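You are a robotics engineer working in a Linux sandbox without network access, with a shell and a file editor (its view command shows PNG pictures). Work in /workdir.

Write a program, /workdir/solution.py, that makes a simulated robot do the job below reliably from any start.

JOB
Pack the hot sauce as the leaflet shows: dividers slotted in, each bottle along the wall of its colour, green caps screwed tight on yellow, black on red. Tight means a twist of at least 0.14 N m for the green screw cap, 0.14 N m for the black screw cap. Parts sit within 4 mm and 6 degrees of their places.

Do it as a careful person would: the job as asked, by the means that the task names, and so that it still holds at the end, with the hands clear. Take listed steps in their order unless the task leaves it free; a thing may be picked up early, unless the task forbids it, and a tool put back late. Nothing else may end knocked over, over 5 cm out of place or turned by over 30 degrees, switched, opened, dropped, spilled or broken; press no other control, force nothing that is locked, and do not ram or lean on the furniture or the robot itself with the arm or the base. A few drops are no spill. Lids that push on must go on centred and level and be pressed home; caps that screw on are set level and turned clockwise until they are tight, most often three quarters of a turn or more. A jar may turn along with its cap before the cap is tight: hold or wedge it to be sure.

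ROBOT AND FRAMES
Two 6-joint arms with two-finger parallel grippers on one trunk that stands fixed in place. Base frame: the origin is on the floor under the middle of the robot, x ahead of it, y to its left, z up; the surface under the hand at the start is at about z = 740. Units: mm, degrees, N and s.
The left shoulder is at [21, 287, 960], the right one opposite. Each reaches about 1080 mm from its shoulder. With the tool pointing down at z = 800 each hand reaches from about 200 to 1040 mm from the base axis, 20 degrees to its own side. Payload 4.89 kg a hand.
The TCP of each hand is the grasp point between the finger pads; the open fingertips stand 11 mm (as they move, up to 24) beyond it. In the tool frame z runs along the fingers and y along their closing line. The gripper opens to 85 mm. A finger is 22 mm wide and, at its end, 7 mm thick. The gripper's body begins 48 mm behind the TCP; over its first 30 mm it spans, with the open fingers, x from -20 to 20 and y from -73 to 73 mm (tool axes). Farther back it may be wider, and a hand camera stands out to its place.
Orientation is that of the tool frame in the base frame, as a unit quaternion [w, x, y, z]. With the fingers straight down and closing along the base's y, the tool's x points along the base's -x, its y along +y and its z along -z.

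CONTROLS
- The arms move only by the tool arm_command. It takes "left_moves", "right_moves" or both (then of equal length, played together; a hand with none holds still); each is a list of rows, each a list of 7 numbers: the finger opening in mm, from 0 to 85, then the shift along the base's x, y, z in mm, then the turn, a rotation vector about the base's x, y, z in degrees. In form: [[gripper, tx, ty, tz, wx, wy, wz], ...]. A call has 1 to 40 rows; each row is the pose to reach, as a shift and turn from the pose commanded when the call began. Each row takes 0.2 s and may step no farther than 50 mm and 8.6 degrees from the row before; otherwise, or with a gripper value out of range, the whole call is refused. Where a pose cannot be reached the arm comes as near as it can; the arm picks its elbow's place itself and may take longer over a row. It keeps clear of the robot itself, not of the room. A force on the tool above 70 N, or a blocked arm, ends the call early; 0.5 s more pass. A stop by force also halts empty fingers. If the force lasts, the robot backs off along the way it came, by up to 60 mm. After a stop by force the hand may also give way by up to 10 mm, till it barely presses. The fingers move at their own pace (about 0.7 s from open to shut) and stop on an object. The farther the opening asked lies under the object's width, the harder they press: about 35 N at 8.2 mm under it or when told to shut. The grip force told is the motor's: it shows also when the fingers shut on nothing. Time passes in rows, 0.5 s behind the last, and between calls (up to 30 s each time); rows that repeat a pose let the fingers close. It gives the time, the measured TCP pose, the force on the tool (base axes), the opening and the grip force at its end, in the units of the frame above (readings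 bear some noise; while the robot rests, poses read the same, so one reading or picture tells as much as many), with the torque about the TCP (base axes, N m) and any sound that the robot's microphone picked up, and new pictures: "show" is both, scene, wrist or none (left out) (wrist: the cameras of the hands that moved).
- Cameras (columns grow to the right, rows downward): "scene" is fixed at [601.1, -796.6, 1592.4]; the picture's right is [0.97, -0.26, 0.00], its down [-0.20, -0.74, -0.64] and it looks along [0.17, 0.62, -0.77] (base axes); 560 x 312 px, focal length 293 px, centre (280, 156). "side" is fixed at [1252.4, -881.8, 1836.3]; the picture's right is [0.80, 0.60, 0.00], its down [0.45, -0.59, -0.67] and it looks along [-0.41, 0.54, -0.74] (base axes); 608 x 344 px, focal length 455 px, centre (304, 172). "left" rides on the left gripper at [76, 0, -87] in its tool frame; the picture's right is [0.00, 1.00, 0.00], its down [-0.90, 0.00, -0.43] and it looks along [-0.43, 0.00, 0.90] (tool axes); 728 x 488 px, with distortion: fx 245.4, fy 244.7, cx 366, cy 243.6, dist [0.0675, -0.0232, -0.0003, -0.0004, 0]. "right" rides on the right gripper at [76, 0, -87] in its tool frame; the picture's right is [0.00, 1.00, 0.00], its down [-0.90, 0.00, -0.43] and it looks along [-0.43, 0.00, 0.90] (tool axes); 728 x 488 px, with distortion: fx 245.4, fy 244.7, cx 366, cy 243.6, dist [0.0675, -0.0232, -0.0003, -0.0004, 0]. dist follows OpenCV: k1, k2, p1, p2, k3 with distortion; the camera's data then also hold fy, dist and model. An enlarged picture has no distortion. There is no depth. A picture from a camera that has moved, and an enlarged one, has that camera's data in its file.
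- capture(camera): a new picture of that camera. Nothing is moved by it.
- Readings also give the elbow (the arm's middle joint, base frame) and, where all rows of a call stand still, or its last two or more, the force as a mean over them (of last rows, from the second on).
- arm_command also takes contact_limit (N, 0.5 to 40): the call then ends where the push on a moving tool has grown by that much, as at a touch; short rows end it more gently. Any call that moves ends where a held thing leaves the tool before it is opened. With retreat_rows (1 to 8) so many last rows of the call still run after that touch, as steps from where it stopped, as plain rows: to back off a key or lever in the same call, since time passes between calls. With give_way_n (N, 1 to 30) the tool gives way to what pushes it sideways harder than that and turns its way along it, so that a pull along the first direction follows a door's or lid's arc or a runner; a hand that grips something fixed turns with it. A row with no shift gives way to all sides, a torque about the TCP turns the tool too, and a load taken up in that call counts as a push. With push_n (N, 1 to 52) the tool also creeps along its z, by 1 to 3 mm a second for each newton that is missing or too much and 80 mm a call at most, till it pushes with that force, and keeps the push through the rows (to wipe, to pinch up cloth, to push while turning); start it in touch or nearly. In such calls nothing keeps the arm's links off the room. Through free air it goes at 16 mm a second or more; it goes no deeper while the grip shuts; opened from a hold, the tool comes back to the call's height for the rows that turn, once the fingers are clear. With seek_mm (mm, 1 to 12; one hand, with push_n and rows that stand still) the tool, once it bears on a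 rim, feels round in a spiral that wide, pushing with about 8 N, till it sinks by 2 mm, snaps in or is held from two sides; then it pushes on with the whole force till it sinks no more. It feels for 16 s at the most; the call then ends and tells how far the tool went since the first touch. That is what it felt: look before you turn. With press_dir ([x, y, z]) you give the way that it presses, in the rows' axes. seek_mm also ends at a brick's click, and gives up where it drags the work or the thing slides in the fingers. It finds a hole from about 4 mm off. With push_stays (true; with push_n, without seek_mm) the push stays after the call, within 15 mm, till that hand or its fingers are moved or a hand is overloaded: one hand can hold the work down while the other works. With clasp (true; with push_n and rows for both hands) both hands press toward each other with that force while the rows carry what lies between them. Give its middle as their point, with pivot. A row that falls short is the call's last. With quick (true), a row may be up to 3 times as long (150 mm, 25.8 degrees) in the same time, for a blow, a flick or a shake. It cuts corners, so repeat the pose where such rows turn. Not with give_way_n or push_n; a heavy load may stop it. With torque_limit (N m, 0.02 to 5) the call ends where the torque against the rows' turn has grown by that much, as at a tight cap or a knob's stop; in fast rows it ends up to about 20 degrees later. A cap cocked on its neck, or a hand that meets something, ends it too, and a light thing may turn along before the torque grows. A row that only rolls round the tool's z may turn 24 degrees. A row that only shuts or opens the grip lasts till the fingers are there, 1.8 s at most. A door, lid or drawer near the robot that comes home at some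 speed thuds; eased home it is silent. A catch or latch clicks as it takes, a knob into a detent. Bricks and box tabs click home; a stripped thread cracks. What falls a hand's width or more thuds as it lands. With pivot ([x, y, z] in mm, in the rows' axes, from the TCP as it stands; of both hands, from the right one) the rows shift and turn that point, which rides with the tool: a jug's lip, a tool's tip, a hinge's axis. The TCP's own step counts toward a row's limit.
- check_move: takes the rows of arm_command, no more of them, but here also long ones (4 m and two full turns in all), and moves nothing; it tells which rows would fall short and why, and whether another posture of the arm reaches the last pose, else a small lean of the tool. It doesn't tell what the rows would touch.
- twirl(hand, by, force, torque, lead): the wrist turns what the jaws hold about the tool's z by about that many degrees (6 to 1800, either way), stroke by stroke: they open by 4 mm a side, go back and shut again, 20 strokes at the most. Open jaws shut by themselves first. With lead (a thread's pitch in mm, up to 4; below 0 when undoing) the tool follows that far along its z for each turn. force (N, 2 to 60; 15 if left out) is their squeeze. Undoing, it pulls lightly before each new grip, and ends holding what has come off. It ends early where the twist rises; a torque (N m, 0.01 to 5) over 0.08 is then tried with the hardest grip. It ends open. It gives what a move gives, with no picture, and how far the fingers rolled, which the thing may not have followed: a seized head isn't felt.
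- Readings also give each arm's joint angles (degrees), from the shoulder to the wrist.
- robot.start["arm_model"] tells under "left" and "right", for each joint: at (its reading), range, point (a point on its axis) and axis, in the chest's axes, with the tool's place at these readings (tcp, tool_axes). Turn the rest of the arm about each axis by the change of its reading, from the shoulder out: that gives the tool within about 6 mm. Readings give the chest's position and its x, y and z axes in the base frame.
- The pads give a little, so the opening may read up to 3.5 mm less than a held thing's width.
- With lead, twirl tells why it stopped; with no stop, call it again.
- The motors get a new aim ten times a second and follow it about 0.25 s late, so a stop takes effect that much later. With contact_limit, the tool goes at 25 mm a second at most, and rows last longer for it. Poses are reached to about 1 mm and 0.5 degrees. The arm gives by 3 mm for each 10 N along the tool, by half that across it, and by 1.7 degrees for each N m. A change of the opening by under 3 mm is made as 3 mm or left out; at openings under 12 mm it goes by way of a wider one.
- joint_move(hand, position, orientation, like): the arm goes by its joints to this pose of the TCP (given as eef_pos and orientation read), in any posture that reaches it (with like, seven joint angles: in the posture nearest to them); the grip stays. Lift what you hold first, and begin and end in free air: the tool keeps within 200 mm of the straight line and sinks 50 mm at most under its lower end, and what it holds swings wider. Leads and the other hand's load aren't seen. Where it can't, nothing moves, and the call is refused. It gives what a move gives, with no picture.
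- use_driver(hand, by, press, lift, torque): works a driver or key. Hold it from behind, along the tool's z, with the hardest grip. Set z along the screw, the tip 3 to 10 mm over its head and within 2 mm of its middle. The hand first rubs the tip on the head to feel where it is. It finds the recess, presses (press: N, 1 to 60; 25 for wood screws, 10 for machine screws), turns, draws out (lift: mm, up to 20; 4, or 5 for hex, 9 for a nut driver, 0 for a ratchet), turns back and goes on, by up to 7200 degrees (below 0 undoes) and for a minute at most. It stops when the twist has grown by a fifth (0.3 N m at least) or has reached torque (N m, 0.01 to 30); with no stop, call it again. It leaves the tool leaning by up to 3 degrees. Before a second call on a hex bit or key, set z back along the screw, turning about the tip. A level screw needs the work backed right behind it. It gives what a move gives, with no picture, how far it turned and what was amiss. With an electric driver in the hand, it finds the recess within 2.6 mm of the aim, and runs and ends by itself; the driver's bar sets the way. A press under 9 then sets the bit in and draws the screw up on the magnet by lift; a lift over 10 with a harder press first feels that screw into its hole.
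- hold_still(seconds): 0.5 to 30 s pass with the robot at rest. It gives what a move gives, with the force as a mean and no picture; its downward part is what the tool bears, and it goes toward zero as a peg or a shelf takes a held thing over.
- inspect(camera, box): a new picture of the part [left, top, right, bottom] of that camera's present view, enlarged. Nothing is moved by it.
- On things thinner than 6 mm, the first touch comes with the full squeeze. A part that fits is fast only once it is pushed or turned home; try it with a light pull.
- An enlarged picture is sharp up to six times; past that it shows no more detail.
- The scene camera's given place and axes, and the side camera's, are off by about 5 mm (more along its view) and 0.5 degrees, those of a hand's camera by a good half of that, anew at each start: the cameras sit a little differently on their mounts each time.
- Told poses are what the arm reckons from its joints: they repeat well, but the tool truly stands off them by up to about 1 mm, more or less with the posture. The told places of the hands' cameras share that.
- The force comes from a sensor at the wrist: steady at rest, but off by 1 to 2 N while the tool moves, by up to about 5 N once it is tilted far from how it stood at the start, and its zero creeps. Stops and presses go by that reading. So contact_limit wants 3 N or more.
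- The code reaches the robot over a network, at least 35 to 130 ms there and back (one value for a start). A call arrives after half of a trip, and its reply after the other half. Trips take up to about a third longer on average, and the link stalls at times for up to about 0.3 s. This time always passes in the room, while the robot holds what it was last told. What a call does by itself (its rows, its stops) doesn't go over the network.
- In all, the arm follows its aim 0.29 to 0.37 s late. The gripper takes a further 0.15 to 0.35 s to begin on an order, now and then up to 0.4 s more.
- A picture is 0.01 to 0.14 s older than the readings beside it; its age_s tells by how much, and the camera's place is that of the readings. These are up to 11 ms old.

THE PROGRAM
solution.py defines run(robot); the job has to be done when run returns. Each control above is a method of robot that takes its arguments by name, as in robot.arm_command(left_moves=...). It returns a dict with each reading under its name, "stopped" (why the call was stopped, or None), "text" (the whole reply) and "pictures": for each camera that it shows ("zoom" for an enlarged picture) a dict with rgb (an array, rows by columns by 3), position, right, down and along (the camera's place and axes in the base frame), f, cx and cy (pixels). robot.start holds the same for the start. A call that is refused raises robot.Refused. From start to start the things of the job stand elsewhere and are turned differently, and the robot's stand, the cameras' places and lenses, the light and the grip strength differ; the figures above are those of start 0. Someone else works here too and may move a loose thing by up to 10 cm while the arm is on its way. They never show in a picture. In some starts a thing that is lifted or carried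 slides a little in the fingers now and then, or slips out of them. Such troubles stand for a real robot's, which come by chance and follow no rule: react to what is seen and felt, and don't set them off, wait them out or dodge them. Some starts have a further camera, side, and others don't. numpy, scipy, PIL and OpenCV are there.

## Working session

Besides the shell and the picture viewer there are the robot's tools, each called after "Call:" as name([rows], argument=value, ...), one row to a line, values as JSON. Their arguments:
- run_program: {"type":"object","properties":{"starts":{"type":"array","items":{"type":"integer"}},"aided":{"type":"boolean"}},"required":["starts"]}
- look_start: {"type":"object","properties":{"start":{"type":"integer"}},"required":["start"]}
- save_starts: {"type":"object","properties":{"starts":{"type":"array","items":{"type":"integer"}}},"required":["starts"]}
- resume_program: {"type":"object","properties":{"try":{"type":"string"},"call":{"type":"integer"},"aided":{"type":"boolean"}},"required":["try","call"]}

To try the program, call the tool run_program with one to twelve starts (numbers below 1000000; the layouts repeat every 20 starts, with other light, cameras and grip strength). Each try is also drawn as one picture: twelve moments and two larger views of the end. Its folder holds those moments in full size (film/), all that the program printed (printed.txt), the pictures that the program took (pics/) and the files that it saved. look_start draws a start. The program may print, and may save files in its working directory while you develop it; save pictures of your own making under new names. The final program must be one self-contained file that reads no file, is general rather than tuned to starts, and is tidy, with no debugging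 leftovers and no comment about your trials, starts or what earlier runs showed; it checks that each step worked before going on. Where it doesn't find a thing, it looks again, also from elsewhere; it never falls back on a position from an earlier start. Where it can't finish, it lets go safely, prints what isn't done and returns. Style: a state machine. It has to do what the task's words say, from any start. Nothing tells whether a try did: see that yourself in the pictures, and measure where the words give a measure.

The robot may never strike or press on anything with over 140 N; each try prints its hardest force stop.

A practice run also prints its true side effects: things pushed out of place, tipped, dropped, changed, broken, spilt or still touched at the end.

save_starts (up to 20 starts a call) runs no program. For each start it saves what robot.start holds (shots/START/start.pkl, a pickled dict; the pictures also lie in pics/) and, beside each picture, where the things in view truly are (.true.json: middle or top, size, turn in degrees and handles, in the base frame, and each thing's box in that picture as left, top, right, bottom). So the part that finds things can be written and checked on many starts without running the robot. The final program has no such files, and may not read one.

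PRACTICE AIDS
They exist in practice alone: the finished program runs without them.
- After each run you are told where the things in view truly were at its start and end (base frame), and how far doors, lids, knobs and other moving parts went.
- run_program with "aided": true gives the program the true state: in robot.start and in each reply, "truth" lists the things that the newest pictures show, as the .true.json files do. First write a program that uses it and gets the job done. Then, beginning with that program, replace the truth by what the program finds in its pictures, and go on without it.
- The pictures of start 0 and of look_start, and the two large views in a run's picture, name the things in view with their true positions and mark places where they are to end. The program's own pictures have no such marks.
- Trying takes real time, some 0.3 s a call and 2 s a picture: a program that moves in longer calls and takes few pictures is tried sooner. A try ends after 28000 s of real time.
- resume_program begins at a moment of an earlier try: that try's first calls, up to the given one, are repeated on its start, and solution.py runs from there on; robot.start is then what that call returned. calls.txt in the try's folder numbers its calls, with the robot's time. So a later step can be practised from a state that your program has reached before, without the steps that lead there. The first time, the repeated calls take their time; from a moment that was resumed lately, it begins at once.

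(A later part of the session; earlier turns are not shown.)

```bash
cd /workdir && cat src/c_find.py
```

```text
# ---------------------------------------------------------------- finding things

class Chart:
    """Several views laid over each other on level grids, as if seen from above."""

    def __init__(self, views, centre=(680, 0), half=(450, 750), step=2.5, hiders=()):
        self.views, self.step = views, step
        self.free = [view.beside(hiders) for view in views]
        self.xs, self.ys = (np.arange(c - h, c + h, step) for c, h in zip(centre, half))

    def points(self, z):
        return lattice(self.xs, self.ys, [z]).reshape(len(self.xs), len(self.ys), 3)

    def layer(self, z, *features):
        """The mean over the views of each feature of the colours at this height."""
        points = self.points(z)
        total, count = np.zeros((len(features), *points.shape[:2]), np.float32), 0
        for view, free in zip(self.views, self.free):
            rays = view.rays(points)
            pixels = view.to_pixels(rays)
            rgb = view.sample(view.rgb, pixels)
            seen = view.shows(rays) & (view.sample(free, pixels) > 0.5)
            total += [feature(rgb) * seen for feature in features]
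            count = count + seen
        self.count = count
        return total / np.maximum(count, min(2, len(self.views))).astype(np.float32)

    def colour(self, z, *colours):
        return self.layer(z, *[lambda rgb, c=c: has_colour(rgb, c) for c in colours])

    def mean(self, image, inside, extent):
        """Averages round each cell over the offsets (x, y) for which inside holds."""
        span = np.arange(-int(extent / self.step), int(extent / self.step) + 1) * self.step
        kernel = np.float32(inside(*np.meshgrid(span, span, indexing="ij")))
        return cv2.filter2D(np.float32(image), -1, kernel / kernel.sum())

    def disc(self, image, radius, inner=-1):
        return self.mean(image, lambda x, y: (np.hypot(x, y) <= radius) & (np.hypot(x, y) > inner), radius)

    def bar(self, image, yaw, length, width, along=0.0, across=0.0):
        c, s = np.cos(np.radians(yaw)), np.sin(np.radians(yaw))

        def inside(x, y):
            edge = np.maximum(np.abs(c * x + s * y - along) - length / 2,
                              np.abs(c * y - s * x - across) - width / 2)
            return np.clip(0.5 - edge / self.step, 0, 1)

        return self.mean(image, inside, np.hypot(abs(along) + length / 2, abs(across) + width / 2) + 3)

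    def peaks(self, score, least, spacing):
        """The best cells, as (score, place, index), no two nearer than spacing."""
        score, grid, found = score.copy(), self.points(0), []
        while score.max() > least and len(found) < 16:
            index = np.unravel_index(score.argmax(), score.shape)
            found.append((score[index], grid[index], index))
            score[np.linalg.norm(grid - grid[index], axis=-1) < spacing] = -np.inf
        return found


def learn_tint(camera, views):
    """Takes the table's grey, which is the commonest colour in sight, as the camera's white."""
    table = lattice(np.arange(480, 900, 8), np.arange(-620, 620, 8), [TABLE])
    rgb = np.vstack([view.sample(view.raw, view.pixels(table)[None])[0][view.shows(view.rays(table))]
                     for view in views]) + 1.0
    hues = np.log(rgb[:, [0, 2]] / rgb[:, [1]])
    alike = cdist(hues[::len(hues) // 300], hues) < 0.04
    camera.tint = np.median(rgb[alike[alike.sum(1).argmax()]], 0)


def find_board(views):
    """The leaflet's leaning board as a cloud of points, from features that views share."""
    sift, features = cv2.SIFT_create(1200), []
    for view in views:
        keys, marks = sift.detectAndCompute(cv2.cvtColor(view.raw, cv2.COLOR_RGB2GRAY), None)
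        if len(keys) < 10:
            continue
        pixels = np.array([key.pt for key in keys])
        rays = (pixels - view.centre) / view.focal
        for _ in range(10):
            rays += 0.8 * (pixels - view.to_pixels(rays)) / view.focal
        seen = view.shows(rays)
        rays = np.c_[rays, np.ones(len(rays))] @ view.eye.axes.T
        features.append((view.eye.place, (rays / np.linalg.norm(rays, axis=1)[:, None])[seen], marks[seen]))
    cloud = []
    for k, (eye_a, rays_a, marks_a) in enumerate(features):
        for eye_b, rays_b, marks_b in features[:k]:
            for pair in cv2.BFMatcher().knnMatch(marks_a, marks_b, 2):
                if len(pair) == 2 and pair[0].distance < 0.8 * pair[1].distance:
                    a, b = rays_a[pair[0].queryIdx], rays_b[pair[0].trainIdx]
                    depth, miss = np.linalg.lstsq(np.c_[a, -b], eye_b - eye_a, rcond=None)[:2]
                    if a @ b < 0.97 and miss[0] < 16 and depth.min() > 100:
                        cloud.append(eye_a + a * depth[0])
    cloud = np.array([p for p in cloud if TABLE + 10 < p[2] < TABLE + 400]).reshape(-1, 3)
    board, chance = cloud[:0], np.random.default_rng(0)
    for _ in range(500 if len(cloud) > 3 else 0):
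        a, b, c = cloud[chance.choice(len(cloud), 3, replace=False)]
        normal = unit(np.cross(b - a, c - a))
        near = cloud[np.abs((cloud - a) @ normal) < 4]
        if 0.1 < abs(normal[2]) < 0.8 and len(near) > len(board):
            board = near
    if len(board) < 40:
        return None
    normal = np.linalg.svd(board - board.mean(0), full_matrices=False)[2][2]
    level = unit(np.cross(UP, normal * np.sign(normal[2])))
    slope = np.cross(normal * np.sign(normal[2]), level)
    frame = Pose(board.mean(0), np.c_[level, slope, np.cross(level, slope)])
    low, high = np.percentile(frame.local(board), (1.5, 98.5), axis=0)
    foot = (TABLE - frame.place[2]) / slope[2]
    return frame(lattice(np.arange(low[0] - 40, high[0] + 40, 4), np.arange(foot - 3, high[1] + 45, 4), [0]))


def find_carton(views):
    """The carton's rough pose; its y axis points to the red wall."""
    chart = Chart(views, step=4.0)
    red, yellow, tan = chart.colour(TABLE + CARTON[2], "red", "yellow", "tan")
    coloured, best = red + yellow + tan, (0.25, None)
    length, width = CARTON[:2]
    for yaw in range(0, 360, 5):
        walls = np.minimum(chart.bar(red, yaw, length, 6, 0, width / 2 - 4),
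                           chart.bar(yellow, yaw, length, 6, 0, 4 - width / 2))
        ends = np.minimum(*[chart.bar(tan, yaw, 6, width - 20, k * (length / 2 - 4)) for k in (-1, 1)])
        beyond = sum(chart.bar(coloured, yaw, length, 6, 0, k * (width / 2 + 8)) for k in (-1, 1))
        score = 0.7 * walls + 0.3 * ends - 0.1 * beyond
        for value, place, _ in chart.peaks(score, best[0], np.inf):
            best = (value, Pose(at_height(place, TABLE + MAT + CARTON[2] / 2), yawed(yaw)))
    return best[1]


def find_table(chart):
    """The outline of the table's top: the grey patches that reach in front of the robot."""
    patches, _ = ndimage.label(chart.disc(chart.colour(TABLE, "table")[0], 20) > 0.85)
    ahead = patches[:, np.abs(chart.ys) < 450]
    return cv2.convexHull(np.float32(chart.points(0)[np.isin(patches, ahead[ahead > 0])][:, :2]))


def find_racks(chart):
    """Poses of rack-sized tan oblongs, best first."""
    tan = chart.colour(TABLE + RACK[2], "tan")[0]
    length, width = RACK[:2] - 6
    scores = np.array([2 * chart.bar(tan, yaw, length, width) - 1.4 * chart.bar(tan, yaw, length + 24, width + 24)
                       for yaw in range(0, 180, 5)])
    return [Pose(at_height(place, TABLE + RACK[2] / 2), yawed(5 * scores[:, index[0], index[1]].argmax()))
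            for _, place, index in chart.peaks(scores.max(0), 0.55, 150)]


def find_standing_bottles(chart, colour):
    """Poses of bottles of this colour that stand on the table, best first."""
    foot, shoulder, neck, above = (chart.colour(TABLE + z, colour)[0] for z in (8, 95, 131, 175))
    score = (chart.disc(foot, 22) + chart.disc(shoulder, 21) + chart.disc(neck, 11)) / 3
    score += 0.15 - 0.2 * chart.disc(neck, 24, 16) - 0.2 * chart.disc(above, 12)
    return [Pose(at_height(place, TABLE + BOTTLE_HEIGHT / 2)) for _, place, _ in chart.peaks(score, 0.6, 45)]


def find_lying_bottles(chart, colour, hiders):
    """Poses of bottles of this colour that lie on the table or on the rack, best first.

    Along such a bottle follow each other: no glass, the foot, the label, the shoulder and the neck.
    """
    found = []
    for z in TABLE + BOTTLE_RADIUS + np.array([0, RACK[2]]):
        glass, label = chart.colour(z, colour, "cream")
        scores = np.array([np.min([chart.bar(glass, yaw, 18, 30, -55), chart.bar(glass, yaw, 34, 26, 26),
                                   1.3 * chart.bar(label, yaw, 26, 30, -17)], 0)
                           + (chart.bar(glass, yaw, 20, 12, 56) - chart.bar(glass, yaw, 20, 12, -86)) / 3
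                           for yaw in range(0, 360, 10)])
        for _, place, index in chart.peaks(scores.max(0), 0.55, 45):
            start = lying(at_height(place, z), 10 * scores[:, index[0], index[1]].argmax())
            for guess in (start, start * Pose(-UP * 28, DOWN)):
                pose, share = fit(chart.views, BOTTLE_BODY, guess, WARM, (10, 10, 3, 3, 3, 10), (14, 8, 4, 2), hiders)
                if share > 0.55:
                    found.append((share, pose.at(max(pose.place[2], TABLE + BOTTLE_RADIUS))))
    return [pose for _, pose in sorted(found, key=itemgetter(0), reverse=True)]


def find_spots(chart, colour, table):
    """Cap-sized spots of this colour within the table's outline, as (strength, place)."""
    z = TABLE + 10
    if colour == "green":
        spot, grey = chart.colour(z, "green", "grey")
    else:
        shade, grey = chart.layer(z, lambda rgb: np.log(rgb.max(-1) + 0.03), lambda rgb: has_colour(rgb, "grey"))
        shade[chart.count < 2] = shade.min()
        brush = cv2.getStructuringElement(cv2.MORPH_ELLIPSE, (int(24 / chart.step) * 2 + 1,) * 2)
        spot = np.tanh(cv2.morphologyEx(shade, cv2.MORPH_BLACKHAT, brush) / 0.5) * grey * (chart.count >= 2)
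    score = (chart.disc(spot, 17) - chart.disc(spot, 34, 24)) * (chart.disc(grey, 45, 25) > 0.3)
    inside = np.zeros(score.shape, np.uint8)
    cv2.fillConvexPoly(inside, np.int32((table[:, 0] - (chart.xs[0], chart.ys[0]))[:, ::-1] / chart.step), 1)
    return [(value, at_height(place, z)) for value, place, _ in chart.peaks(score * inside, 0.12, 30)]


def sweep(views, shape, poses, reach, step, hiders=()):
    """Shifts each pose over a level grid; gives the one whose outline lies best on edges, and how well."""
    span = np.arange(-reach, reach + step / 2, step)
    shifts = lattice(span, span, [0])
    total, count = np.zeros((2, len(poses), len(shifts)))
    for view in views:
        scale = view.eye.local(poses[0].place)[2] / view.focal[0]
        level = np.log(view.rgb + 0.04) @ np.float32((0.5, 0, 0.5))
        level = cv2.GaussianBlur(level, (0, 0), max(0.4 * step / abs(scale), 0.3))
        free = view.beside(hiders)
        for k, pose in enumerate(poses):
            own, along = silhouette(view, shape, pose)
            normal = view.pixels(pose(own + along)) - view.pixels(pose(own))
            normal = normal[:, ::-1] * (1, -1) / (np.linalg.norm(normal, axis=1, keepdims=True) + 1e-9)
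            normal *= max(0.7 * step / abs(scale), 1)
            rays = view.rays(pose(own) + shifts[:, None])
            pixels = view.to_pixels(rays)
            seen = view.shows(rays) * view.sample(free, pixels)
            contrast = np.abs(view.sample(level, pixels + normal) - view.sample(level, pixels - normal))
            total[k] += (contrast / (contrast + 0.12) * seen).mean(1)
            count[k] += seen.mean(1)
    score = total / np.maximum(count, min(len(views), 1.5))
    k, n = np.unravel_index(score.argmax(), score.shape)
    return poses[k].moved(shifts[n]), score[k, n]


def cap_postures(place, step):
    """The ways in which a cap can rest on the table or on the mat."""
    return [pose for ground in (TABLE, TABLE + MAT) for pose in [Pose(at_height(place, ground + CAP_HEIGHT / 2))] + [
        lying(at_height(place, ground + CAP_RADIUS), yaw) for yaw in range(0, 180, step)]]


def find_caps(chart, colour, table, hiders, carton):
    """Places of what has the colour and the outline of a cap, best first.

    Less is asked near the carton, as a cap shows only faintly on the dark mat there.
    """
    found = []
    for strength, place in find_spots(chart, colour, table):
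        views = [view for view in chart.views if view.shows(view.rays(place))]
        pose, score = sweep(views, CAP_SHAPE, cap_postures(place, 30), 8, 2, hiders)
        rank = strength + score + 0.25 * (apart(place, carton.place) < 260)
        if score > 0.5 and rank > 1.05:
            found.append((rank, pose.place))
    return [place for _, place in sorted(found, key=itemgetter(0), reverse=True)]


def find_cap(views, postures, reach, hiders=()):
    """The exact pose of a cap that rests about as in one of the postures; None if there is none."""
    pose, _ = sweep(views, CAP_SHAPE, postures, reach, 2, hiders)
    turns = [pose.moved(0, UP * angle) for angle in (0, -4, 4, -8, 8)]
    pose, score = sweep(views, CAP_SHAPE, turns, 2.1, 0.7, hiders)
    return pose if score > 0.45 else None


def hollowness(views, pose):
    """How much darker than its rim the middle of a cap's +z end is; middling if no view faces it."""
    steps, weights = [0.35], [1e-3]
    for view in views:
        facing = unit(view.eye.place - pose.place) @ pose.axes[:, 2]
        (inner, seen), (rim, _) = (view.colours(pose(rings((radius, CAP_HEIGHT / 2)))) for radius in (9.5, 13.2))
        if facing > 0.2 and seen.mean() > 0.5:
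            steps.append(np.median(np.log((rim.sum(1) + 0.02) / (inner.sum(1) + 0.02))[seen]))
            weights.append(facing ** 2)
    return np.average(steps, weights=weights)


def closed_end_first(views, pose):
    """The cap's pose, turned over if need be so that its +z end is the closed one."""
    return min(pose, pose * TURNED_OVER, key=lambda option: hollowness(views, option))


def find_mouth(views, expected, radius, hiders=()):
    """The standing bottle whose foil-sealed mouth is nearest to where one is expected."""
    chart = Chart(views, expected.place, (radius + 14, radius + 14), 1.0, hiders)
    warm = chart.layer(expected.place[2] + BOTTLE_HEIGHT / 2, lambda rgb: np.tanh(3 * rgb @ WARM))[0]
    lip = np.min([chart.bar(warm, yaw, 3, 8, 10) for yaw in range(0, 360, 60)], 0)
    score = 0.5 * (lip + chart.disc(warm, 11, 8.5)) - chart.disc(warm, 7)
    for _, place, _ in sorted(chart.peaks(score, 0.15, 15), key=lambda peak: apart(peak[1], expected.place)):
        start = Pose(at_height(place, expected.place[2]))
        pose, share = fit(views, FOIL_SHAPE, start, COOL, (4, 4, 1, 0, 0, 0), (2.5, 1.2), hiders)
        if share > 0.75:
            return pose
    return None


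def paleness(rgb):
    """Highest on bright cut card, and zero on grey."""
    return (rgb @ PALE) * (rgb[..., 0] > 1.12 * rgb[..., 2]) * (rgb[..., 1] > 0.6 * rgb[..., 0])


def top_edge(size):
    return DIVIDER_SHAPE[size][1::2]


def find_standing_dividers(views, centre, hiders=()):
    """Dividers that stand in the rack, as (size, pose), by their pale top edges."""
    chart, top = Chart(views, centre, (130, 130), 1.5, hiders), TABLE + RACK_FLOOR + DIVIDER_HEIGHT
    pale = chart.layer(top, paleness)[0]
    scores = []
    for yaw in range(0, 180, 2):
        ridge = chart.bar(pale, yaw, 24, 2) - np.maximum(*[chart.bar(pale, yaw, 24, 2, 0, k) for k in (-4.5, 4.5)])
        scores.append(chart.bar(np.clip(ridge, 0, 0.5), yaw, 95, 1.5))
    scores = np.array(scores)
    found = []
    for _, place, index in chart.peaks(scores.max(0), 0.12, 25):
        line = Pose(at_height(place, top), yawed(2 * scores[:, index[0], index[1]].argmax()))
        if any(abs(pose.local(line.place)[1]) < 18 and apart(pose.place, line.place) < 100 for _, pose in found):
            continue
        span = np.arange(-150.0, 151)
        level = []
        for view in views:
            rgb, seen = view.colours(line(lattice(span, (-4.5, 0, 4.5), [0]).reshape(-1, 3, 3)))
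            level.append(np.where(seen, paleness(rgb), np.nan))
        level = np.ma.masked_invalid(level).mean(0).filled(0)
        ridge = level[:, 1] - np.maximum(level[:, 0], level[:, 2])
        ridge = np.clip(ridge / max(np.median(ridge[110:190]), 0.05), 0, 1) - 0.45
        sums = {size: np.convolve(ridge, np.ones(int(length)), "same") for size, length in DIVIDER_LENGTH.items()}
        size = max(sums, key=lambda name: sums[name].max())
        start = line * Pose([span[sums[size].argmax()], 0, -DIVIDER_HEIGHT / 2])
        pose, share = fit(views, top_edge(size), start, PALE, (3, 3, 3, 0, 0, 2), (2.5, 1.5), hiders)
        if share > 0.6 and abs(pose.place[2] - start.place[2]) < 3:
            found.append((size, pose))
    return found


def find_card(chart):
    """Places where a patch of pale card shows, best first."""
    cards = [chart.colour(TABLE + z, "card")[0] for z in (3, 20, 45)]
    score = np.max([chart.disc(card, 24) - 2 * chart.disc(card, 150, 110) for card in cards], 0)
    return [at_height(place, TABLE + 25) for _, place, _ in chart.peaks(score, 0.25, 130)]


def find_fallen_divider(views, size, place, hiders, wood):
    """How well a divider in any posture fits the views near a place, and its pose; None if there is none.

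    Trial poses start where the views agree on card. The best are varied again and again, a little less each time.
    wood is the skin of the carton and the rack, whose colour a divider has in the shade.
    """
    half, count, chance = DIVIDER_SHAPE[size].max(0), 1500, np.random.default_rng(0)
    face = lattice(np.linspace(-1, 1, 8), [0], np.linspace(-1, 1, 5))
    border = face[np.abs(face).max(1) == 1]
    points = np.vstack([face * (half - 3), border * (half + 4)])
    means = block_diag(*[np.full((len(part), 1), 1 / len(part)) for part in (face, border)])
    maps = []
    for view in views:
        depth, card, tan = view.depths(wood), has_colour(view.rgb, "card"), has_colour(view.rgb, "tan")
        vote = np.select([card | tan & (depth > 1e3), tan], [1, -0.3], -1)
        maps.append(np.float32(np.dstack([vote, (depth + 8) * view.beside(hiders)])))

    def cardness(points):
        """For each point the share of the views that show card there less those that do not, and of both."""
        votes = []
        for view, image in zip(views, maps):
            rays = view.rays(points)
            card, depth = np.moveaxis(view.sample(image, view.to_pixels(rays)), -1, 0)
            seen = view.shows(rays) & (view.eye.local(points)[..., 2] < depth)
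            votes.append((card * seen, seen))
        return np.mean(votes, 0)

    places = at_height(place, TABLE) + chance.uniform((-120, -120, 0), (120, 120, 110), (20 * count, 3))
    places = places[np.argsort(-cardness(places[:, None])[0, :, 0])[:count // 5]].repeat(5, 0)
    turns = Rotation.from_euler("ZYX", chance.normal((0, 0, 90), (180, 30, 55), (count, 3)), degrees=True)
    for spread in np.geomspace(12, 0.4, 24):
        places += chance.normal(0, spread, (count, 3))
        turns = Rotation.from_rotvec(chance.normal(0, spread, (count, 3)), degrees=True) * turns
        trials = places[:, None] + points @ turns.inv().as_matrix()
        card, seen = cardness(trials) @ means
        score = card / np.sqrt(seen + 0.01) @ (0.6, -0.4) + np.minimum(trials[:, :len(face), 2].min(1) - TABLE, 0) / 20
        best = np.argsort(-score)[:count // 15].repeat(15)
        places, turns = places[best], turns[best]
    pose = Pose(places[0], turns[0].as_matrix())
    pose, _ = fit(views, DIVIDER_SHAPE[size], pose, PALE, (3, 3, 3, 3, 3, 3), (4, 2, 1), hiders)
    belief, pose = max(((slot_contrast(views, size, option) + 0.2 * option.axes[2, 2], option)
                        for option in (pose, pose * TURNED_OVER)), key=itemgetter(0))
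    return (score.max(), pose) if score.max() > 0.4 and belief > 0.15 else (0, None)


def slot_contrast(views, size, pose):
    """How much a divider at this pose would differ, where its slots are, from the card beside them."""
    slots = lattice((-CELL / 2, CELL / 2), [0], range(4, 26, 3)) if size == "long" else lattice([0], [0], range(-25, -3, 3))
    contrast = []
    for view in views:
        rgb, seen = view.colours(pose(slots[:, None] + lattice((-8, -1, 0, 1, 8), [0], [0])))
        level = paleness(rgb)
        contrast += list((level[:, ::4].min(1) - level[:, 1:4].min(1))[seen.all(1)])
    return np.mean(contrast or [0])
```

```bash
cd /workdir && cat src/d_move.py
```

```text
# ---------------------------------------------------------------- moving

class Trouble(Exception):
    """A step has not gone as it should."""


class Arm:
    """One arm with its gripper and its camera. aim is the pose last commanded."""

    def __init__(self, robot, name):
        self.robot, self.name, self.reading = robot, name, robot.start
        self.side = 1 if name == "left" else -1
        self.base = np.array([60.0, 420.0 * self.side, 960.0])
        self.aim, self.grip, self.loaded = self.pose, min(float(self.read("opening")), 85.0), False
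        self.camera = Camera()
        self.finder = self.look()
        self.mounting = self.pose.inverse() * self.finder.told

    def read(self, key):
        return np.array(self.reading[f"{self.name}_{key}"], float)

    @property
    def pose(self):
        return Pose(self.read("eef_pos"), Rotation.from_quat(np.roll(self.read("orientation"), -1)).as_matrix())

    def wrist(self, place, along):
        """The wrist's middle, the direction of the link that leads to it, and the elbow's axis."""
        middle = place - 242 * along
        offset = np.degrees(np.arcsin(min(134 / apart(middle, self.base), 1)))
        axis = yawed(heading(middle - self.base) + self.side * offset)[:, 1]
        return middle, unit(np.cross(along, axis)), axis

    def roll(self, tool):
        """The angle of the last joint, counterclockwise as seen from behind the tool."""
        link = self.wrist(tool.place, tool.axes[:, 2])[1]
        return heading(-link @ tool.axes)

    def rolled(self, place, along, roll):
        link = self.wrist(place, along)[1]
        x = turn(-along * roll) @ -link
        return Pose(place, np.c_[x, np.cross(along, x), along])

    def margin(self, tool):
        """How far a pose lies within the arm's reach, and clear of the trunk and the other arm."""
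        middle, link, axis = self.wrist(tool.place, tool.axes[:, 2])
        if abs(axis @ tool.axes[:, 2]) > 0.93:
            return -1.0
        span = np.linalg.norm(np.cross(middle - 100 * link - self.base, axis))
        return min(812 - span, span - 170, tool.place[0] - 290, middle[0] - 230, self.side * middle[1] + 300)

    def within_reach(self, tool):
        roll, inward = self.roll(tool), unit(at_height(self.base - tool.place, 0))
        for back in range(0, 600, 5):
            nearer = self.rolled(tool.place + back * inward, tool.axes[:, 2], roll)
            if self.margin(nearer) >= 0:
                return nearer
        return tool

    def line(self, start, goal, step):
        """Evenly spaced poses that lead to the goal without winding the last joint past its end."""
        first, last = self.roll(start), self.roll(goal)
        a, b = start.axes[:, 2], goal.axes[:, 2]
        swing = unit(np.cross(a, b)) * angle_between(a, b)
        count = max(int(np.ceil(np.linalg.norm(goal.place - start.place) / step)), 1)
        while True:
            poses = [self.rolled(start.place + (goal.place - start.place) * t, turn(swing * t) @ a,
                                 first + (last - first) * t) for t in np.linspace(0, 1, count + 1)]
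            widest = max(np.linalg.norm(turn_vector(q.axes @ p.axes.T)) for p, q in zip(poses, poses[1:]))
            if widest < 8 and abs(last - first) < 90 * count:
                return poses[1:]
            count = max(int(count * widest / 7.5), count + 1)

    def send(self, rows, **options):
        """Plays rows of shift and turn; tells whether the limit that was asked for ended them."""
        moves = [[float(value) for value in (self.grip, *row)] for row in rows]
        self.reading = self.robot.arm_command(**{f"{self.name}_moves": moves}, **options)
        stopped, short = self.reading["stopped"], "out of reach" in self.reading["text"]
        self.aim = self.pose if stopped or short else self.aim.moved(rows[-1][:3], rows[-1][3:])
        if self.loaded and (self.read("opening") < 1 or "left the tool" in (stopped or "")):
            self.loaded = False
            raise Trouble("the part slipped out of the fingers")
        if short or (stopped and "asked" not in stopped):
            raise Trouble(f"the {self.name} arm was held up")
        return bool(stopped)

    def rows_to(self, poses):
        return [[*(pose.place - self.aim.place), *turn_vector(pose.axes @ self.aim.axes.T)] for pose in poses]

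    def move(self, *goals, step=None, **options):
        """Goes through the goals in straight lines; tells whether a touch ended the move."""
        poses = [self.aim]
        for goal in goals:
            poses += self.line(poses[-1], goal, step or (25 if self.loaded else 40))
        poses = poses[1:] + poses[-1:]
        for k in range(0, len(poses), 20):
            if self.send(self.rows_to(poses[k:k + 20]), **options):
                return True
        if np.linalg.norm(self.pose.place - self.aim.place) > 1.6:
            self.aim = self.pose
        return False

    def press(self, goal):
        """Aims at a pose that contact keeps the tool from reaching."""
        self.send(self.rows_to(self.line(self.aim, goal, 4) + [goal]))

    def rise(self, by):
        self.move(self.within_reach(self.aim.moved(UP * by)))

    def feel_down(self, goal, force):
        return self.move(goal, step=4, contact_limit=force)

    def set_grip(self, opening):
        if opening != self.grip:
            self.grip, self.loaded = opening, False
            self.send([np.zeros(6)])

    def look(self, points=None):
        """A picture of the camera; with points, an enlarged one of the part that shows them."""
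        if points is None:
            picture = self.robot.capture(camera=self.name)["pictures"][self.name]
        else:
            self.finder.told = self.pose * self.mounting
            pixels, size = self.finder.pixels(points), self.finder.size
            low = np.clip(pixels.min(0) - 6, 0, size - 30)
            high = np.clip(pixels.max(0) + 6, low + 30, size)
            box = [int(value) for value in (*low, *high)]
            picture = self.robot.inspect(camera=self.name, box=box)["pictures"]["zoom"]
        return View(picture, self.camera, self.grip or float(self.read("opening")) + 10)


def skin(size):
    """Points on the faces of a box."""
    points = lattice(*[np.linspace(-s / 2, s / 2, int(s / 6) + 2) for s in size])
    return points[(np.abs(points) > np.divide(size, 2) - 0.01).any(1)]


def bottle_radius(z):
    return np.interp(z, (15, 33, 48), (BOTTLE_RADIUS, 19.5, 12))


CARTON_SKIN = np.array([p for p in skin(CARTON) if p[2] < 0 or (np.abs(p[:2]) > CARTON[:2] / 2 - 0.01).any()])
RACK_SKIN = skin(RACK)
BOTTLE_SKIN = rings(*[(bottle_radius(z), z) for z in range(-70, 71, 7)], count=18)


class Thing:
    """A divider, bottle or cap; its sort is its size or its colour."""

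    def __init__(self, kind, sort, pose, examined=False):
        self.kind, self.sort, self.pose, self.examined = kind, sort, pose, examined
        self.shape = {"bottle": BOTTLE_SHAPE, "cap": CAP_SHAPE}.get(kind, DIVIDER_SHAPE.get(sort))
        self.size = np.ptp(self.shape, axis=0)
        self.skin = {"bottle": BOTTLE_SKIN, "cap": CAP_SHAPE}.get(kind, skin(self.size))

    def __str__(self):
        return f"{self.sort} {self.kind}"

    @property
    def hull(self):
        return self.pose(self.shape)

    @property
    def upright(self):
        return self.pose.tilt < 8

    @property
    def flat(self):
        """Whether it is a divider that lies on its face, or is propped up a little at most."""
        return self.kind == "divider" and abs(self.pose.axes[2, 1]) > 0.88

    def gap(self, points, pose=None):
        """How far the nearest of the points lies outside the thing; below zero if it lies inside."""
        local, radius = (pose or self.pose).local(points), self.size[1] / 2
        beyond = np.abs(local) - self.size / 2 + (radius, radius, 0)
        across, along = np.hypot(*np.maximum(beyond[:, :2], 0).T), beyond[:, 2]
        across -= bottle_radius(local[:, 2]) if self.kind == "bottle" else radius
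        return (np.hypot(np.maximum(across, 0), np.maximum(along, 0)) + np.minimum(np.maximum(across, along), 0)).min()


def above(tool, lift):
    """The tool's pose raised as steeply as can be without a shift along the closing line."""
    return tool.moved(lift * unit(UP - tool.axes[2, 1] * tool.axes[:, 1]))


class Clearance:
    """How near the hand, its wrist and what it holds come to the table and to obstacles."""

    def __init__(self, arm, obstacles, opening, load=None, hold=None):
        self.arm, self.obstacles, self.load, self.hold = arm, obstacles, load, hold
        half, tip = opening / 2, np.interp(opening, (60, 72), (FINGERTIP, 18.5))
        # Each box of the hand: x from, x to, half width, z from, z to.
        boxes = np.array([(-11, 11, half + 8, 0, tip), (-13, 13, half + 20, -20, 0),
                          (-20, 20, min(73, half + 42), -48, -20), (-20, 20, 73, -78, -48),
                          (-42, 42, 42, -240, -78), (42, 100, 45, -112, -72)])
        self.middles = np.c_[boxes[:, :2].mean(1), np.zeros(len(boxes)), boxes[:, 3:].mean(1)]
        self.halves = np.c_[np.ptp(boxes[:, :2], axis=1) / 2, boxes[:, 2], np.ptp(boxes[:, 3:], axis=1) / 2]
        self.tips, self.body = np.split(np.vstack([m + corners(2 * h) for m, h in zip(self.middles, self.halves)]), [8])

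    def __call__(self, tool):
        middle, link, axis = self.arm.wrist(tool.place, tool.axes[:, 2])
        joints = np.array([middle, middle - 100 * link, middle - 100 * link + self.arm.side * 134 * axis])
        gaps = [tool(self.body)[:, 2].min() - TABLE, joints[:, 2].min() - 62 - TABLE]
        gaps.append(cdist(joints, self.obstacles).min() - 62)
        near = self.obstacles[cdist([tool.place], self.obstacles)[0] < 260]
        if len(near):
            beyond = np.abs(tool.local(near)[:, None] - self.middles) - self.halves
            gaps.append(np.linalg.norm(np.maximum(beyond, 0), axis=2).min())
        if self.load:
            held = tool * self.hold
            gaps.append(held(self.load.shape)[:, 2].min() - TABLE)
            if len(near):
                gaps.append(self.load.gap(near, held))
        return min(gaps)

    def route(self, start, goal):
        """The shortest way up, across or round, and down that keeps clear of everything."""
        arm = self.arm
        ends = [(end.place, self(end) - 1) for end in (start, goal)]
        lowest, least_margin = max(start.place[2], goal.place[2]), min(arm.margin(start) - 1, 0)
        bends = [goal] + [end.moved(radius * yawed(angle)[:, 0]) for end in (start, goal)
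                          for radius in (70, 150) for angle in range(0, 360, 30)]
        options = sorted(product(range(0, 300, 15), bends), key=lambda option: 2 * option[0] + sum(
            apart(option[1].place, end.place) for end in (start, goal)))

        def fits(pose, gap):
            needed = min(gap, *[least + apart(pose.place, place) / 4 for place, least in ends])
            return arm.margin(pose) >= least_margin and self(pose) >= needed

        @cache
        def ascent(pose, rise):
            """Straight up as far as the arm reaches, then drawn in toward it."""
            top = pose.at(lowest + rise)
            steep = [pose, *takewhile(lambda step: arm.margin(step) >= 0, arm.line(pose, top, 15))]
            return [pose, steep[-1], arm.within_reach(top)]

        @cache
        def clear(a, b, gap):
            return all(fits(pose, gap) for pose in [b] + arm.line(a, b, 15))

        for gap, (rise, bend) in product((15, 8) if self.load else (30, 15, 8), options):
            way = ascent(start, rise) + ascent(bend, rise)[-1:] + ascent(goal, rise)[::-1]
            if all(clear(way[k], way[k + 1], gap) for k in (0, 1, 5, 4, 3, 2)):
                return [pose for last, pose in zip(way, way[1:])
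                        if not np.allclose(pose(np.eye(3)), last(np.eye(3)), atol=1e-3)] or [goal]
        raise Trouble("there is no clear way for the hand")

    def effort(self, tool, lift, room=3):
        """How awkward it is to come down to this pose from above; infinite if less room than this is left."""
        tilt = angle_between(tool.axes[:, 2], -UP)
        if tilt > 62 or tool(self.tips)[:, 2].min() < TABLE - 4.5:
            return np.inf
        margin = min(self.arm.margin(tool), self.arm.margin(above(tool, lift)))
        roll = abs(self.arm.roll(tool))
        if margin < 0 or roll > 165 or (gap := min(self(tool), self(above(tool, lift / 2)))) < room:
            return np.inf
        return (4 * max(15 - gap, 0) + 0.3 * max(30 - margin, 0) + tilt + 100 * abs(tool.axes[2, 1])
                + roll / 30 + apart(tool.place, self.arm.base) / 50)
```

```bash
cd /workdir && sed -n 1,430p src/e_job.py
```

```text
# ---------------------------------------------------------------- the job

SURVEY_HEIGHT = 1130.0
MEETING_PLACE = (560.0, 0.0, 1020.0)
TIGHT = 0.2
LAST_ROLL = 160.0
CUE = {"green": GREEN, "black": DARK}


class Seat:
    """The place of one part, in the carton's frame."""

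    def __init__(self, kind, sort, x, y, yaw=0):
        height = {"divider": DIVIDER_HEIGHT / 2, "bottle": BOTTLE_HEIGHT / 2, "cap": BOTTLE_HEIGHT - 5}[kind]
        self.kind, self.sort, self.filled = kind, sort, False
        self.local = Pose((x, y, CARTON_FLOOR - CARTON[2] / 2 + height), yawed(yaw))

    def __str__(self):
        return f"{self.sort} {self.kind}"


def leaflet():
    """The seats in the order in which the leaflet fills them."""
    cells = [(colour, k * CELL, side * CELL / 2) for colour, side in (("red", 1), ("yellow", -1)) for k in (-1, 0, 1)]
    return ([Seat("divider", "long", 0, 0)] + [Seat("divider", "short", k * CELL / 2, 0, 90) for k in (-1, 1)]
            + [Seat("bottle", colour, x, y) for colour, x, y in cells]
            + [Seat("cap", CAP_FOR[colour], x, y) for colour, x, y in cells])


class Grip:
    """A way to hold a thing: at a site on it, the tool leaning from the site's z about the closing line.

    back is how far the TCP stays behind the site; width is the opening that the thing leaves;
    effort is what speaks against the grip itself.
    """

    def __init__(self, site, lean, back, opening, width, effort=0):
        self.hold = (site * Pose((0, 0, 0), turn((0, lean, 0))) * Pose(UP * back, DOWN)).inverse()
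        self.opening, self.width, self.release, self.effort = opening, width, min(width + 14, opening), effort
        self.tips = lattice([0], (-opening / 2, opening / 2), [FINGERTIP])


def divider_grip(lean, along=0):
    return Grip(Pose((along, 0, 22)), lean, 14, 22, 2.8)


def grips_for(thing):
    if thing.kind == "divider":
        return [divider_grip(lean) for lean in (0, 15, -15)]
    if thing.kind == "bottle" and thing.upright:
        return [Grip(Pose(UP * 62), lean, 15.7, 45, 21.8) for lean in (0, 12, -12, 24, -24)]
    if thing.kind == "bottle":
        return [Grip(Pose(UP * height), lean, 13, 60, 44.5) for height in (-12, 4, -32)
                for lean in (60, -60, -45, 90, -90, 120, -120)]
    if thing.upright:
        leans = ((0, 18), (15, 20.3), (30, 23))
    elif thing.pose.tilt > 135:
        leans = ((150, 23), (135, 25))
    else:
        leans = ((50, 21), (60, 22), (90, 16), (120, 22))
    return [Grip(AS_IT_IS, lean, back, 45, 29.4) for angle, back in leans for lean in {angle, -angle}]


def edge_grips(divider):
    """Grips on the long edges of a flat divider; the best leave its middle free for the other hand."""
    pose, grips = divider.pose, []
    across = pose.axes[:, 2]
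    bank = across[2] if abs(across[2]) < 0.14 and pose.place[2] < TABLE + 30 else 0
    closing = unit(at_height(across, 0)) + UP * bank
    x = unit(np.cross(closing, UP))
    axes = np.c_[x, unit(closing), np.cross(x, unit(closing))]
    width = DIVIDER_HEIGHT * across @ axes[:, 1]
    for along, yaw in product(np.linspace(-1, 1, 17) * (divider.size[0] / 2 - 9), (0, 180)):
        middle = pose((along, 0, 0)) - UP * abs(across[2] - bank) * DIVIDER_HEIGHT / 2
        site = pose.inverse() * Pose(middle, axes @ yawed(yaw))
        grips.append(Grip(site, 0, 16, width + 7, width, 0.6 * abs(abs(along) - 42)))
    return grips if divider.flat else []


def pinches(divider, aside):
    """Grips on the faces of a divider, from every side that is turned upward, this far off its middle plane."""
    sites = lattice(np.linspace(-1, 1, 9), [0], np.linspace(-1, 1, 5))
    sites = sites[np.abs(sites).max(1) == 1] * (divider.size / 2 - 10) + (0, aside, 0)
    back, opening = (18, 14) if aside else (14, 22)
    grips = [Grip(Pose(site), lean, back, opening, 2.8) for site, lean in product(sites, range(0, 360, 20))]
    tools = [divider.pose * grip.hold.inverse() for grip in grips]
    return [grip for grip, tool in zip(grips, tools) if tool.tilt > 118 and divider.gap([tool.place]) > back - 12.5]


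def spins(thing):
    """The turns about its own axis that leave a thing as it is."""
    return [Pose((0, 0, 0), yawed(angle)) for angle in range(0, 360, 180 if thing.kind == "divider" else 15)]


class Transfer:
    """How one thing is taken, where it is brought, and the state that brings it there."""

    def __init__(self, thing, arm, grip, pick_spin, errand, goal, goal_spin, seat=None):
        self.thing, self.arm, self.grip, self.hold, self.pick_spin = thing, arm, grip, grip.hold, pick_spin
        self.errand, self.goal, self.goal_spin, self.seat = errand, goal, goal_spin, seat

    @property
    def pick(self):
        return self.thing.pose * self.pick_spin * self.hold.inverse()

    @property
    def hover(self):
        return above(self.pick, hover_lift(self.thing, self.pick))

    def tool_for(self, goal):
        return goal * self.goal_spin * self.hold.inverse()


def hover_lift(thing, tool):
    """How far above a grasp the fingertips are well clear of the thing."""
    return thing.hull[:, 2].max() - tool(lattice((-11, 11), [0], [FINGERTIP]))[:, 2].min() + 14


def entry_height(thing, seat):
    """How far above its goal a thing is brought before it is lowered."""
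    return 25 if seat is None else 50 if thing.kind == "cap" else CARTON[2] - CARTON_FLOOR + 14


class Job:
    """The state machine: each state does one step and returns the next state."""

    def __init__(self, robot):
        self.robot = robot
        self.arms = [Arm(robot, name) for name in HANDS]
        self.seats = leaflet()
        self.table = self.carton = self.board = self.rack = self.transfer = self.chart = None
        self.things, self.doubts, self.pushes, self.misses = [], [], [], np.empty((0, 3))
        self.troubles = self.searches = self.attempts = 0
        self.problem, self.chance = None, np.random.default_rng(0)

    def run(self):
        state = self.get_bearings
        while state:
            try:
                state = state()
            except (Trouble, self.robot.Refused, ValueError, cv2.error) as trouble:
                self.problem = trouble
                state = None if state == self.finish else self.finish if state == self.give_up else self.recover

    # ------------------------------------------------------------ the room as it is known

    def due(self):
        """The empty seats of the leaflet's next step."""
        empty = [seat for seat in self.seats if not seat.filled]
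        return [seat for seat in empty if str(seat) == str(empty[0])]

    def packed(self):
        return [Thing(seat.kind, seat.sort, self.carton * seat.local) for seat in self.seats if seat.filled]

    def obstacles(self, without=None, carton=True):
        clouds = [thing.pose(thing.skin) for thing in self.things if thing is not without]
        clouds.append(self.rack(RACK_SKIN) if self.rack else [(0, 0, 0)])
        if self.board is not None:
            clouds.append(self.board[::3])
        if carton and self.carton:
            clouds += [self.carton(CARTON_SKIN)] + [thing.pose(thing.skin) for thing in self.packed()]
        return np.vstack(clouds)

    def higher_than(self, thing):
        """The obstacles round a thing, without what it rests on."""
        points = self.obstacles(thing)
        return points[points[:, 2] > thing.hull[:, 2].min() + 2]

    def bottle_hulls(self, without=None):
        return [thing.hull for thing in self.things + self.packed() if thing.kind == "bottle" and thing is not without]

    def hiders(self, place=None, without=None):
        """The large things, which may stand between a camera and what it looks for at a place."""
        solids = self.bottle_hulls(without)
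        solids += [thing.pose(thing.shape * (1, 2, 1)) for thing in self.things + self.packed()
                   if thing.kind == "divider" and thing is not without]
        if self.board is not None:
            solids.append(self.board[self.board[:, 2] > TABLE + 40])
        if place is None or not self.over_carton(place):
            solids.append(self.carton(CARTON_SHAPE))
        return solids

    def over_carton(self, place):
        return (np.abs(self.carton.local(place))[:2] < CARTON[:2] / 2).all()

    def nearest_arm(self, place):
        return min(self.arms, key=lambda arm: apart(arm.base, place))

    def travel(self, arm, goal):
        for other in self.arms:
            if other is not arm and not other.loaded:
                self.park(other)
        self.go(arm, goal)

    def go(self, arm, goal):
        load = (self.transfer.thing, self.transfer.hold) if arm.loaded else ()
        clearance = Clearance(arm, self.obstacles(), max(arm.grip, arm.read("opening")), *load)
        arm.move(*clearance.route(arm.aim, goal))

    def park(self, arm):
        rest = Pose((430, 440 * arm.side, 1080), DOWN)
        if np.linalg.norm(arm.aim.place - rest.place) > 20:
            self.go(arm, rest)

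    def look_from(self, arm, tool, points=None):
        """A picture from this pose, or from as little above it as leaves the hand room."""
        clearance = Clearance(arm, self.obstacles(), arm.grip)
        for rise in range(0, 300, 20):
            pose = arm.within_reach(tool.moved(UP * rise))
            if clearance(pose) > 20:
                break
        self.travel(arm, pose)
        return arm.look(points)

    def look_around(self, place, width):
        """Enlarged pictures of a place from four sides."""
        arm, views = self.nearest_arm(place), []
        for yaw in (45, 135, 225, 315):
            axes = yawed(wrap(yaw + 90, 180)) @ DOWN
            tool = Pose(place + 170 * (UP + yawed(yaw)[:, 0]), axes) * Pose((-60, 0, 0))
            views.append(self.look_from(arm, tool, place + corners((width, width, 40))))
        return views

    def overview(self):
        """Pictures of the whole table; each fruitless search shifts the viewpoints."""
        shift = ((0, 0), (-60, 90), (70, -70), (-110, -110))[self.searches % 4]
        views = []
        for arm in self.arms:
            arm.set_grip(85.0)
            outer, inner = (330, 100) if arm.side > 0 else (-380, -140)
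            for x, y, lean in ((520, outer, 0), (520, inner, 0), (780, inner, -12), (780, outer, -12)):
                tool = Pose((x + shift[0], y + shift[1], SURVEY_HEIGHT), turn((0, lean, 0)) @ DOWN)
                views.append(self.look_from(arm, tool))
        return views

    def look_at_carton(self, arm, hiders=()):
        """Follows the carton, which is loose, by its rim."""
        view = arm.look(self.carton(corners(CARTON + (14, 14, 0))[1::2]))
        pose, share = fit([view], CARTON_SHAPE, self.carton, WARM, (5, 5, 0, 0, 0, 3), (6, 3, 1.5),
                          self.bottle_hulls() + list(hiders))
        if share < 0.45:
            raise Trouble("the carton is not where it was")
        self.carton = pose
        return view

    def measure(self, arm, thing):
        """The thing's exact pose, from close by; None if it is not there."""
        if thing.kind == "bottle" and thing.upright:
            mouth = thing.pose * Pose(UP * BOTTLE_HEIGHT / 2)
            return find_mouth([arm.look(mouth(corners((70, 70, 1))))], thing.pose, 12)
        if thing.kind == "bottle":
            hiders = [self.carton(CARTON_SHAPE)] + [other.hull for other in self.things if other is not thing]
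            pose, share = fit([arm.look()], BOTTLE_BODY, thing.pose, WARM, (6, 6, 0, 0, 0, 4), (8, 4, 2), hiders)
        elif thing.kind == "cap":
            view = arm.look(thing.pose.place + corners((64, 64, 20)))
            if 45 < thing.pose.tilt < 135:
                return find_cap([view], [thing.pose.moved(0, UP * angle) for angle in (0, -12, 12)], 10)
            pose, share = fit([view], CAP_SHAPE, thing.pose, CUE[thing.sort], (6, 6, 0, 0, 0, 0), (7, 3, 1.5))
            pose = closed_end_first([view], pose)
        else:
            shape = top_edge(thing.sort) if thing.pose.tilt < 60 else thing.shape
            pose, share = fit([arm.look()], shape, thing.pose, PALE, (3, 3, 0, 0, 0, 1), (5, 2, 1))
        return pose if share > 0.6 else None

    def in_sight(self, arm, thing):
        """Whether a part shows at its pose in the carton."""
        if thing.kind == "cap":
            top = thing.pose(rings(*[(radius, CAP_HEIGHT / 2) for radius in (7, 9, 11)]))
            rgb, seen = arm.look(thing.pose(corners((64, 64, 20)))).colours(top)
            return (has_colour(rgb, "green" if thing.sort == "green" else "grey") & seen).mean() > 0.7
        pose = self.measure(arm, thing)
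        return pose is not None and apart(pose.place, thing.pose.place) < 8

    # ------------------------------------------------------------ finding the parts

    def get_bearings(self):
        """Finds the carton and the leaflet, and learns how each camera sits on its hand."""
        for arm in self.arms:
            arm.move(arm.aim.at(SURVEY_HEIGHT))
        views = self.overview()
        for arm in self.arms:
            learn_tint(arm.camera, [view for view in views if view.camera is arm.camera])
        self.board, carton = find_board(views), find_carton(views)
        if carton is None:
            self.searches += 1
            raise Trouble("the carton is not to be seen")
        self.carton = carton
        self.take_stock(views)
        for arm in reversed(self.arms):
            own = [view for view in views if view.camera is arm.camera]
            for roll, height in ((-140, 960), (-50, 990), (50, 960), (140, 990)):
                tool = arm.rolled(at_height(carton.place, height), -UP, roll)
                own.append(self.look_from(arm, tool * Pose((-48, 0, 0)), carton(corners(CARTON + (24, 24, 0))[1::2])))
            self.carton, share = fit(own, CARTON_SHAPE, self.carton, WARM, (10, 10, 0.3, 1, 1, 5), (10, 6, 3, 1.5),
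                                     self.bottle_hulls(), [arm.camera])
            self.carton = Pose(self.carton.place, yawed(self.carton.yaw))
            if share < 0.4:
                self.carton = None
                raise Trouble("the carton's rim is not to be made out")
        self.take_stock(views)
        return self.find_dividers

    def survey(self):
        views = self.overview()
        self.carton = max((fit(views, CARTON_SHAPE, start, WARM, (8, 8, 0, 0, 0, 4), (10, 6, 3), self.bottle_hulls())
                           for start in (self.carton, find_carton(views)) if start), key=itemgetter(1))[0]
        self.take_stock(views)
        return self.find_dividers

    def take_stock(self, views):
        """Lists the loose bottles and caps that the views show."""
        self.things = []
        hiders = [self.carton(CARTON_SHAPE), *self.bottle_hulls()]
        self.chart = Chart(views, hiders=hiders)
        self.table = find_table(self.chart)
        self.rack = self.rack or next((rack for rack in find_racks(self.chart) if self.is_vacant(rack.place)), None)
        for colour in CAP_FOR:
            for start in find_standing_bottles(self.chart, colour):
                pose, share = fit(views, BOTTLE_BODY, start, WARM, (10, 10, 0, 0, 0, 0), (14, 8, 4), hiders)
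                if share > 0.4:
                    self.note(Thing("bottle", colour, pose))
        hiders = self.hiders()
        chart = Chart(views, hiders=hiders)
        for colour in CAP_FOR:
            for pose in find_lying_bottles(chart, colour, hiders) if self.lacks("bottle", colour) else ():
                if self.lacks("bottle", colour):
                    self.note(Thing("bottle", colour, pose))
        hiders = self.hiders()
        chart = Chart(views, hiders=hiders)
        for colour in CUE:
            for place in find_caps(chart, colour, self.table, hiders, self.carton):
                if self.lacks("cap", colour):
                    self.note(Thing("cap", colour, Pose(at_height(place, TABLE + CAP_HEIGHT / 2))))

    def lacks(self, kind, sort):
        """Whether fewer such things are known for sure than there are empty seats for them."""
        name = f"{sort} {kind}"
        known = sum(str(thing) == name and not self.doubted(thing) for thing in self.things)
        return known < sum(str(seat) == name and not seat.filled for seat in self.seats)

    def doubted(self, thing):
        """How often there has been trouble with a thing at this place."""
        return sum(apart(thing.pose.place, place) < 15 for place in self.doubts)

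    def note(self, thing):
        """Adds a thing that has been seen, unless it would share its room with another."""
        core = thing.pose(thing.shape / 2)
        if self.is_vacant(thing.pose.place) and all(other.gap(core) > 0 for other in self.things):
            self.things.append(thing)

    def inset(self, place):
        """How far a place lies within the table's edge."""
        return cv2.pointPolygonTest(self.table, (float(place[0]), float(place[1])), True)

    def is_vacant(self, place):
        """Whether this place is on the table, clear of the carton and the leaflet."""
        on_board = self.board is not None and cdist([place[:2]], self.board[:, :2]).min() < 5
        return self.inset(place) > -15 and not (self.over_carton(place) or on_board)

    def find_dividers(self):
        """Looks closely at the rack, from three places."""
        if self.rack and self.lacking_dividers():
            place = self.rack.place
            arm, views = self.nearest_arm(place), []
            for yaw, shift in ((0, (-70, 0, 0)), (-90 * arm.side, (-50, -40 * arm.side, 0)), (0, (-10, 0, 0))):
                tool = Pose(at_height(place, 950), yawed(yaw) @ DOWN) * Pose(shift)
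                views.append(self.look_from(arm, tool, self.rack(corners(RACK + (50, 50, 100))[1::2])))
            for size, pose in find_standing_dividers(views, place, [self.carton(CARTON_SHAPE)]):
                self.note(Thing("divider", size, pose))
        return self.look_into_carton

    def look_into_carton(self):
        """Looks whether a part that is due, and nowhere to be seen, has got into one of the empty places."""
        for due, seat in product(self.due()[:1], self.seats):
            if seat.filled or seat.kind != due.kind or not self.lacks(due.kind, due.sort):
                continue
            thing = Thing(due.kind, due.sort, self.carton * seat.local)
            arm, grip = self.nearest_arm(thing.pose.place), grips_for(thing)[0]
            self.transfer = Transfer(thing, arm, grip, AS_IT_IS, None, thing.pose, AS_IT_IS, seat)
            self.look_from(arm, Pose(at_height(thing.pose.place, 970), DOWN) * Pose((-30, 0, 0)))
            if not self.in_sight(arm, thing) or (thing.kind == "divider" and seat.sort != due.sort):
                continue
            if seat.sort != due.sort:
                thing.pose = thing.pose.moved(UP * CAP_TRAVEL * (thing.kind == "cap"))
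                self.things.append(thing)
            elif thing.kind == "cap":
                self.regrip(thing.pose.place, LAST_ROLL)
                return self.screw
            else:
                return self.check_seat
        return self.find_fallen_dividers if self.lacking_dividers() else self.choose

    def lacking_dividers(self):
        return [size for size in DIVIDER_LENGTH if self.lacks("divider", size)]

    def find_fallen_dividers(self):
        """Looks from all sides where pale card shows, then at the rack, the carton and the place of the last trouble."""
        homes = [home.place for home in (self.rack, self.carton) if home]
        homes += [place for place in self.doubts[-1:] if min(apart(place, home) for home in homes) > 80]
        places = [place for place in find_card(Chart(self.chart.views, hiders=self.hiders()))
                  if min(apart(place, home) for home in homes) < 330 and self.inset(place) > 40]
        for size in self.lacking_dividers():
            best = (0, None)
            for place in places[:2] + [at_height(home, TABLE + 25) for home in homes]:
                if best[0] < 0.55:
                    best = max(best, self.find_divider(self.look_around(place, 240), size, place), key=itemgetter(0))
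            if best[1]:
                self.things.append(Thing("divider", size, best[1], examined=True))
        return self.choose

    def find_divider(self, views, size, place, known=None):
        wood = np.vstack([self.carton(CARTON_SKIN)] + ([self.rack(RACK_SKIN)] if self.rack else []))
        return find_fallen_divider(views, size, place, self.hiders(self.carton.place, known), wood)

    # ------------------------------------------------------------ taking a part

    def choose(self):
        """Picks the part for the leaflet's next step, and a hand and grip for it."""
        if not (seats := self.due()):
            return self.finish
        things = [thing for thing in self.things if str(thing) == str(seats[0])]
        things.sort(key=lambda thing: (self.doubted(thing), apart(thing.pose.place, self.carton.place)))
        self.attempts += 1
        if things and self.attempts % 12 == 0:
            raise Trouble(f"the {things[0]} is getting no nearer to its place")
        for thing in things:
            seats.sort(key=lambda seat: -apart(self.carton(seat.local.place), thing.pose.place))
            self.transfer = next(filter(None, self.ways(thing, seats)), None)
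```

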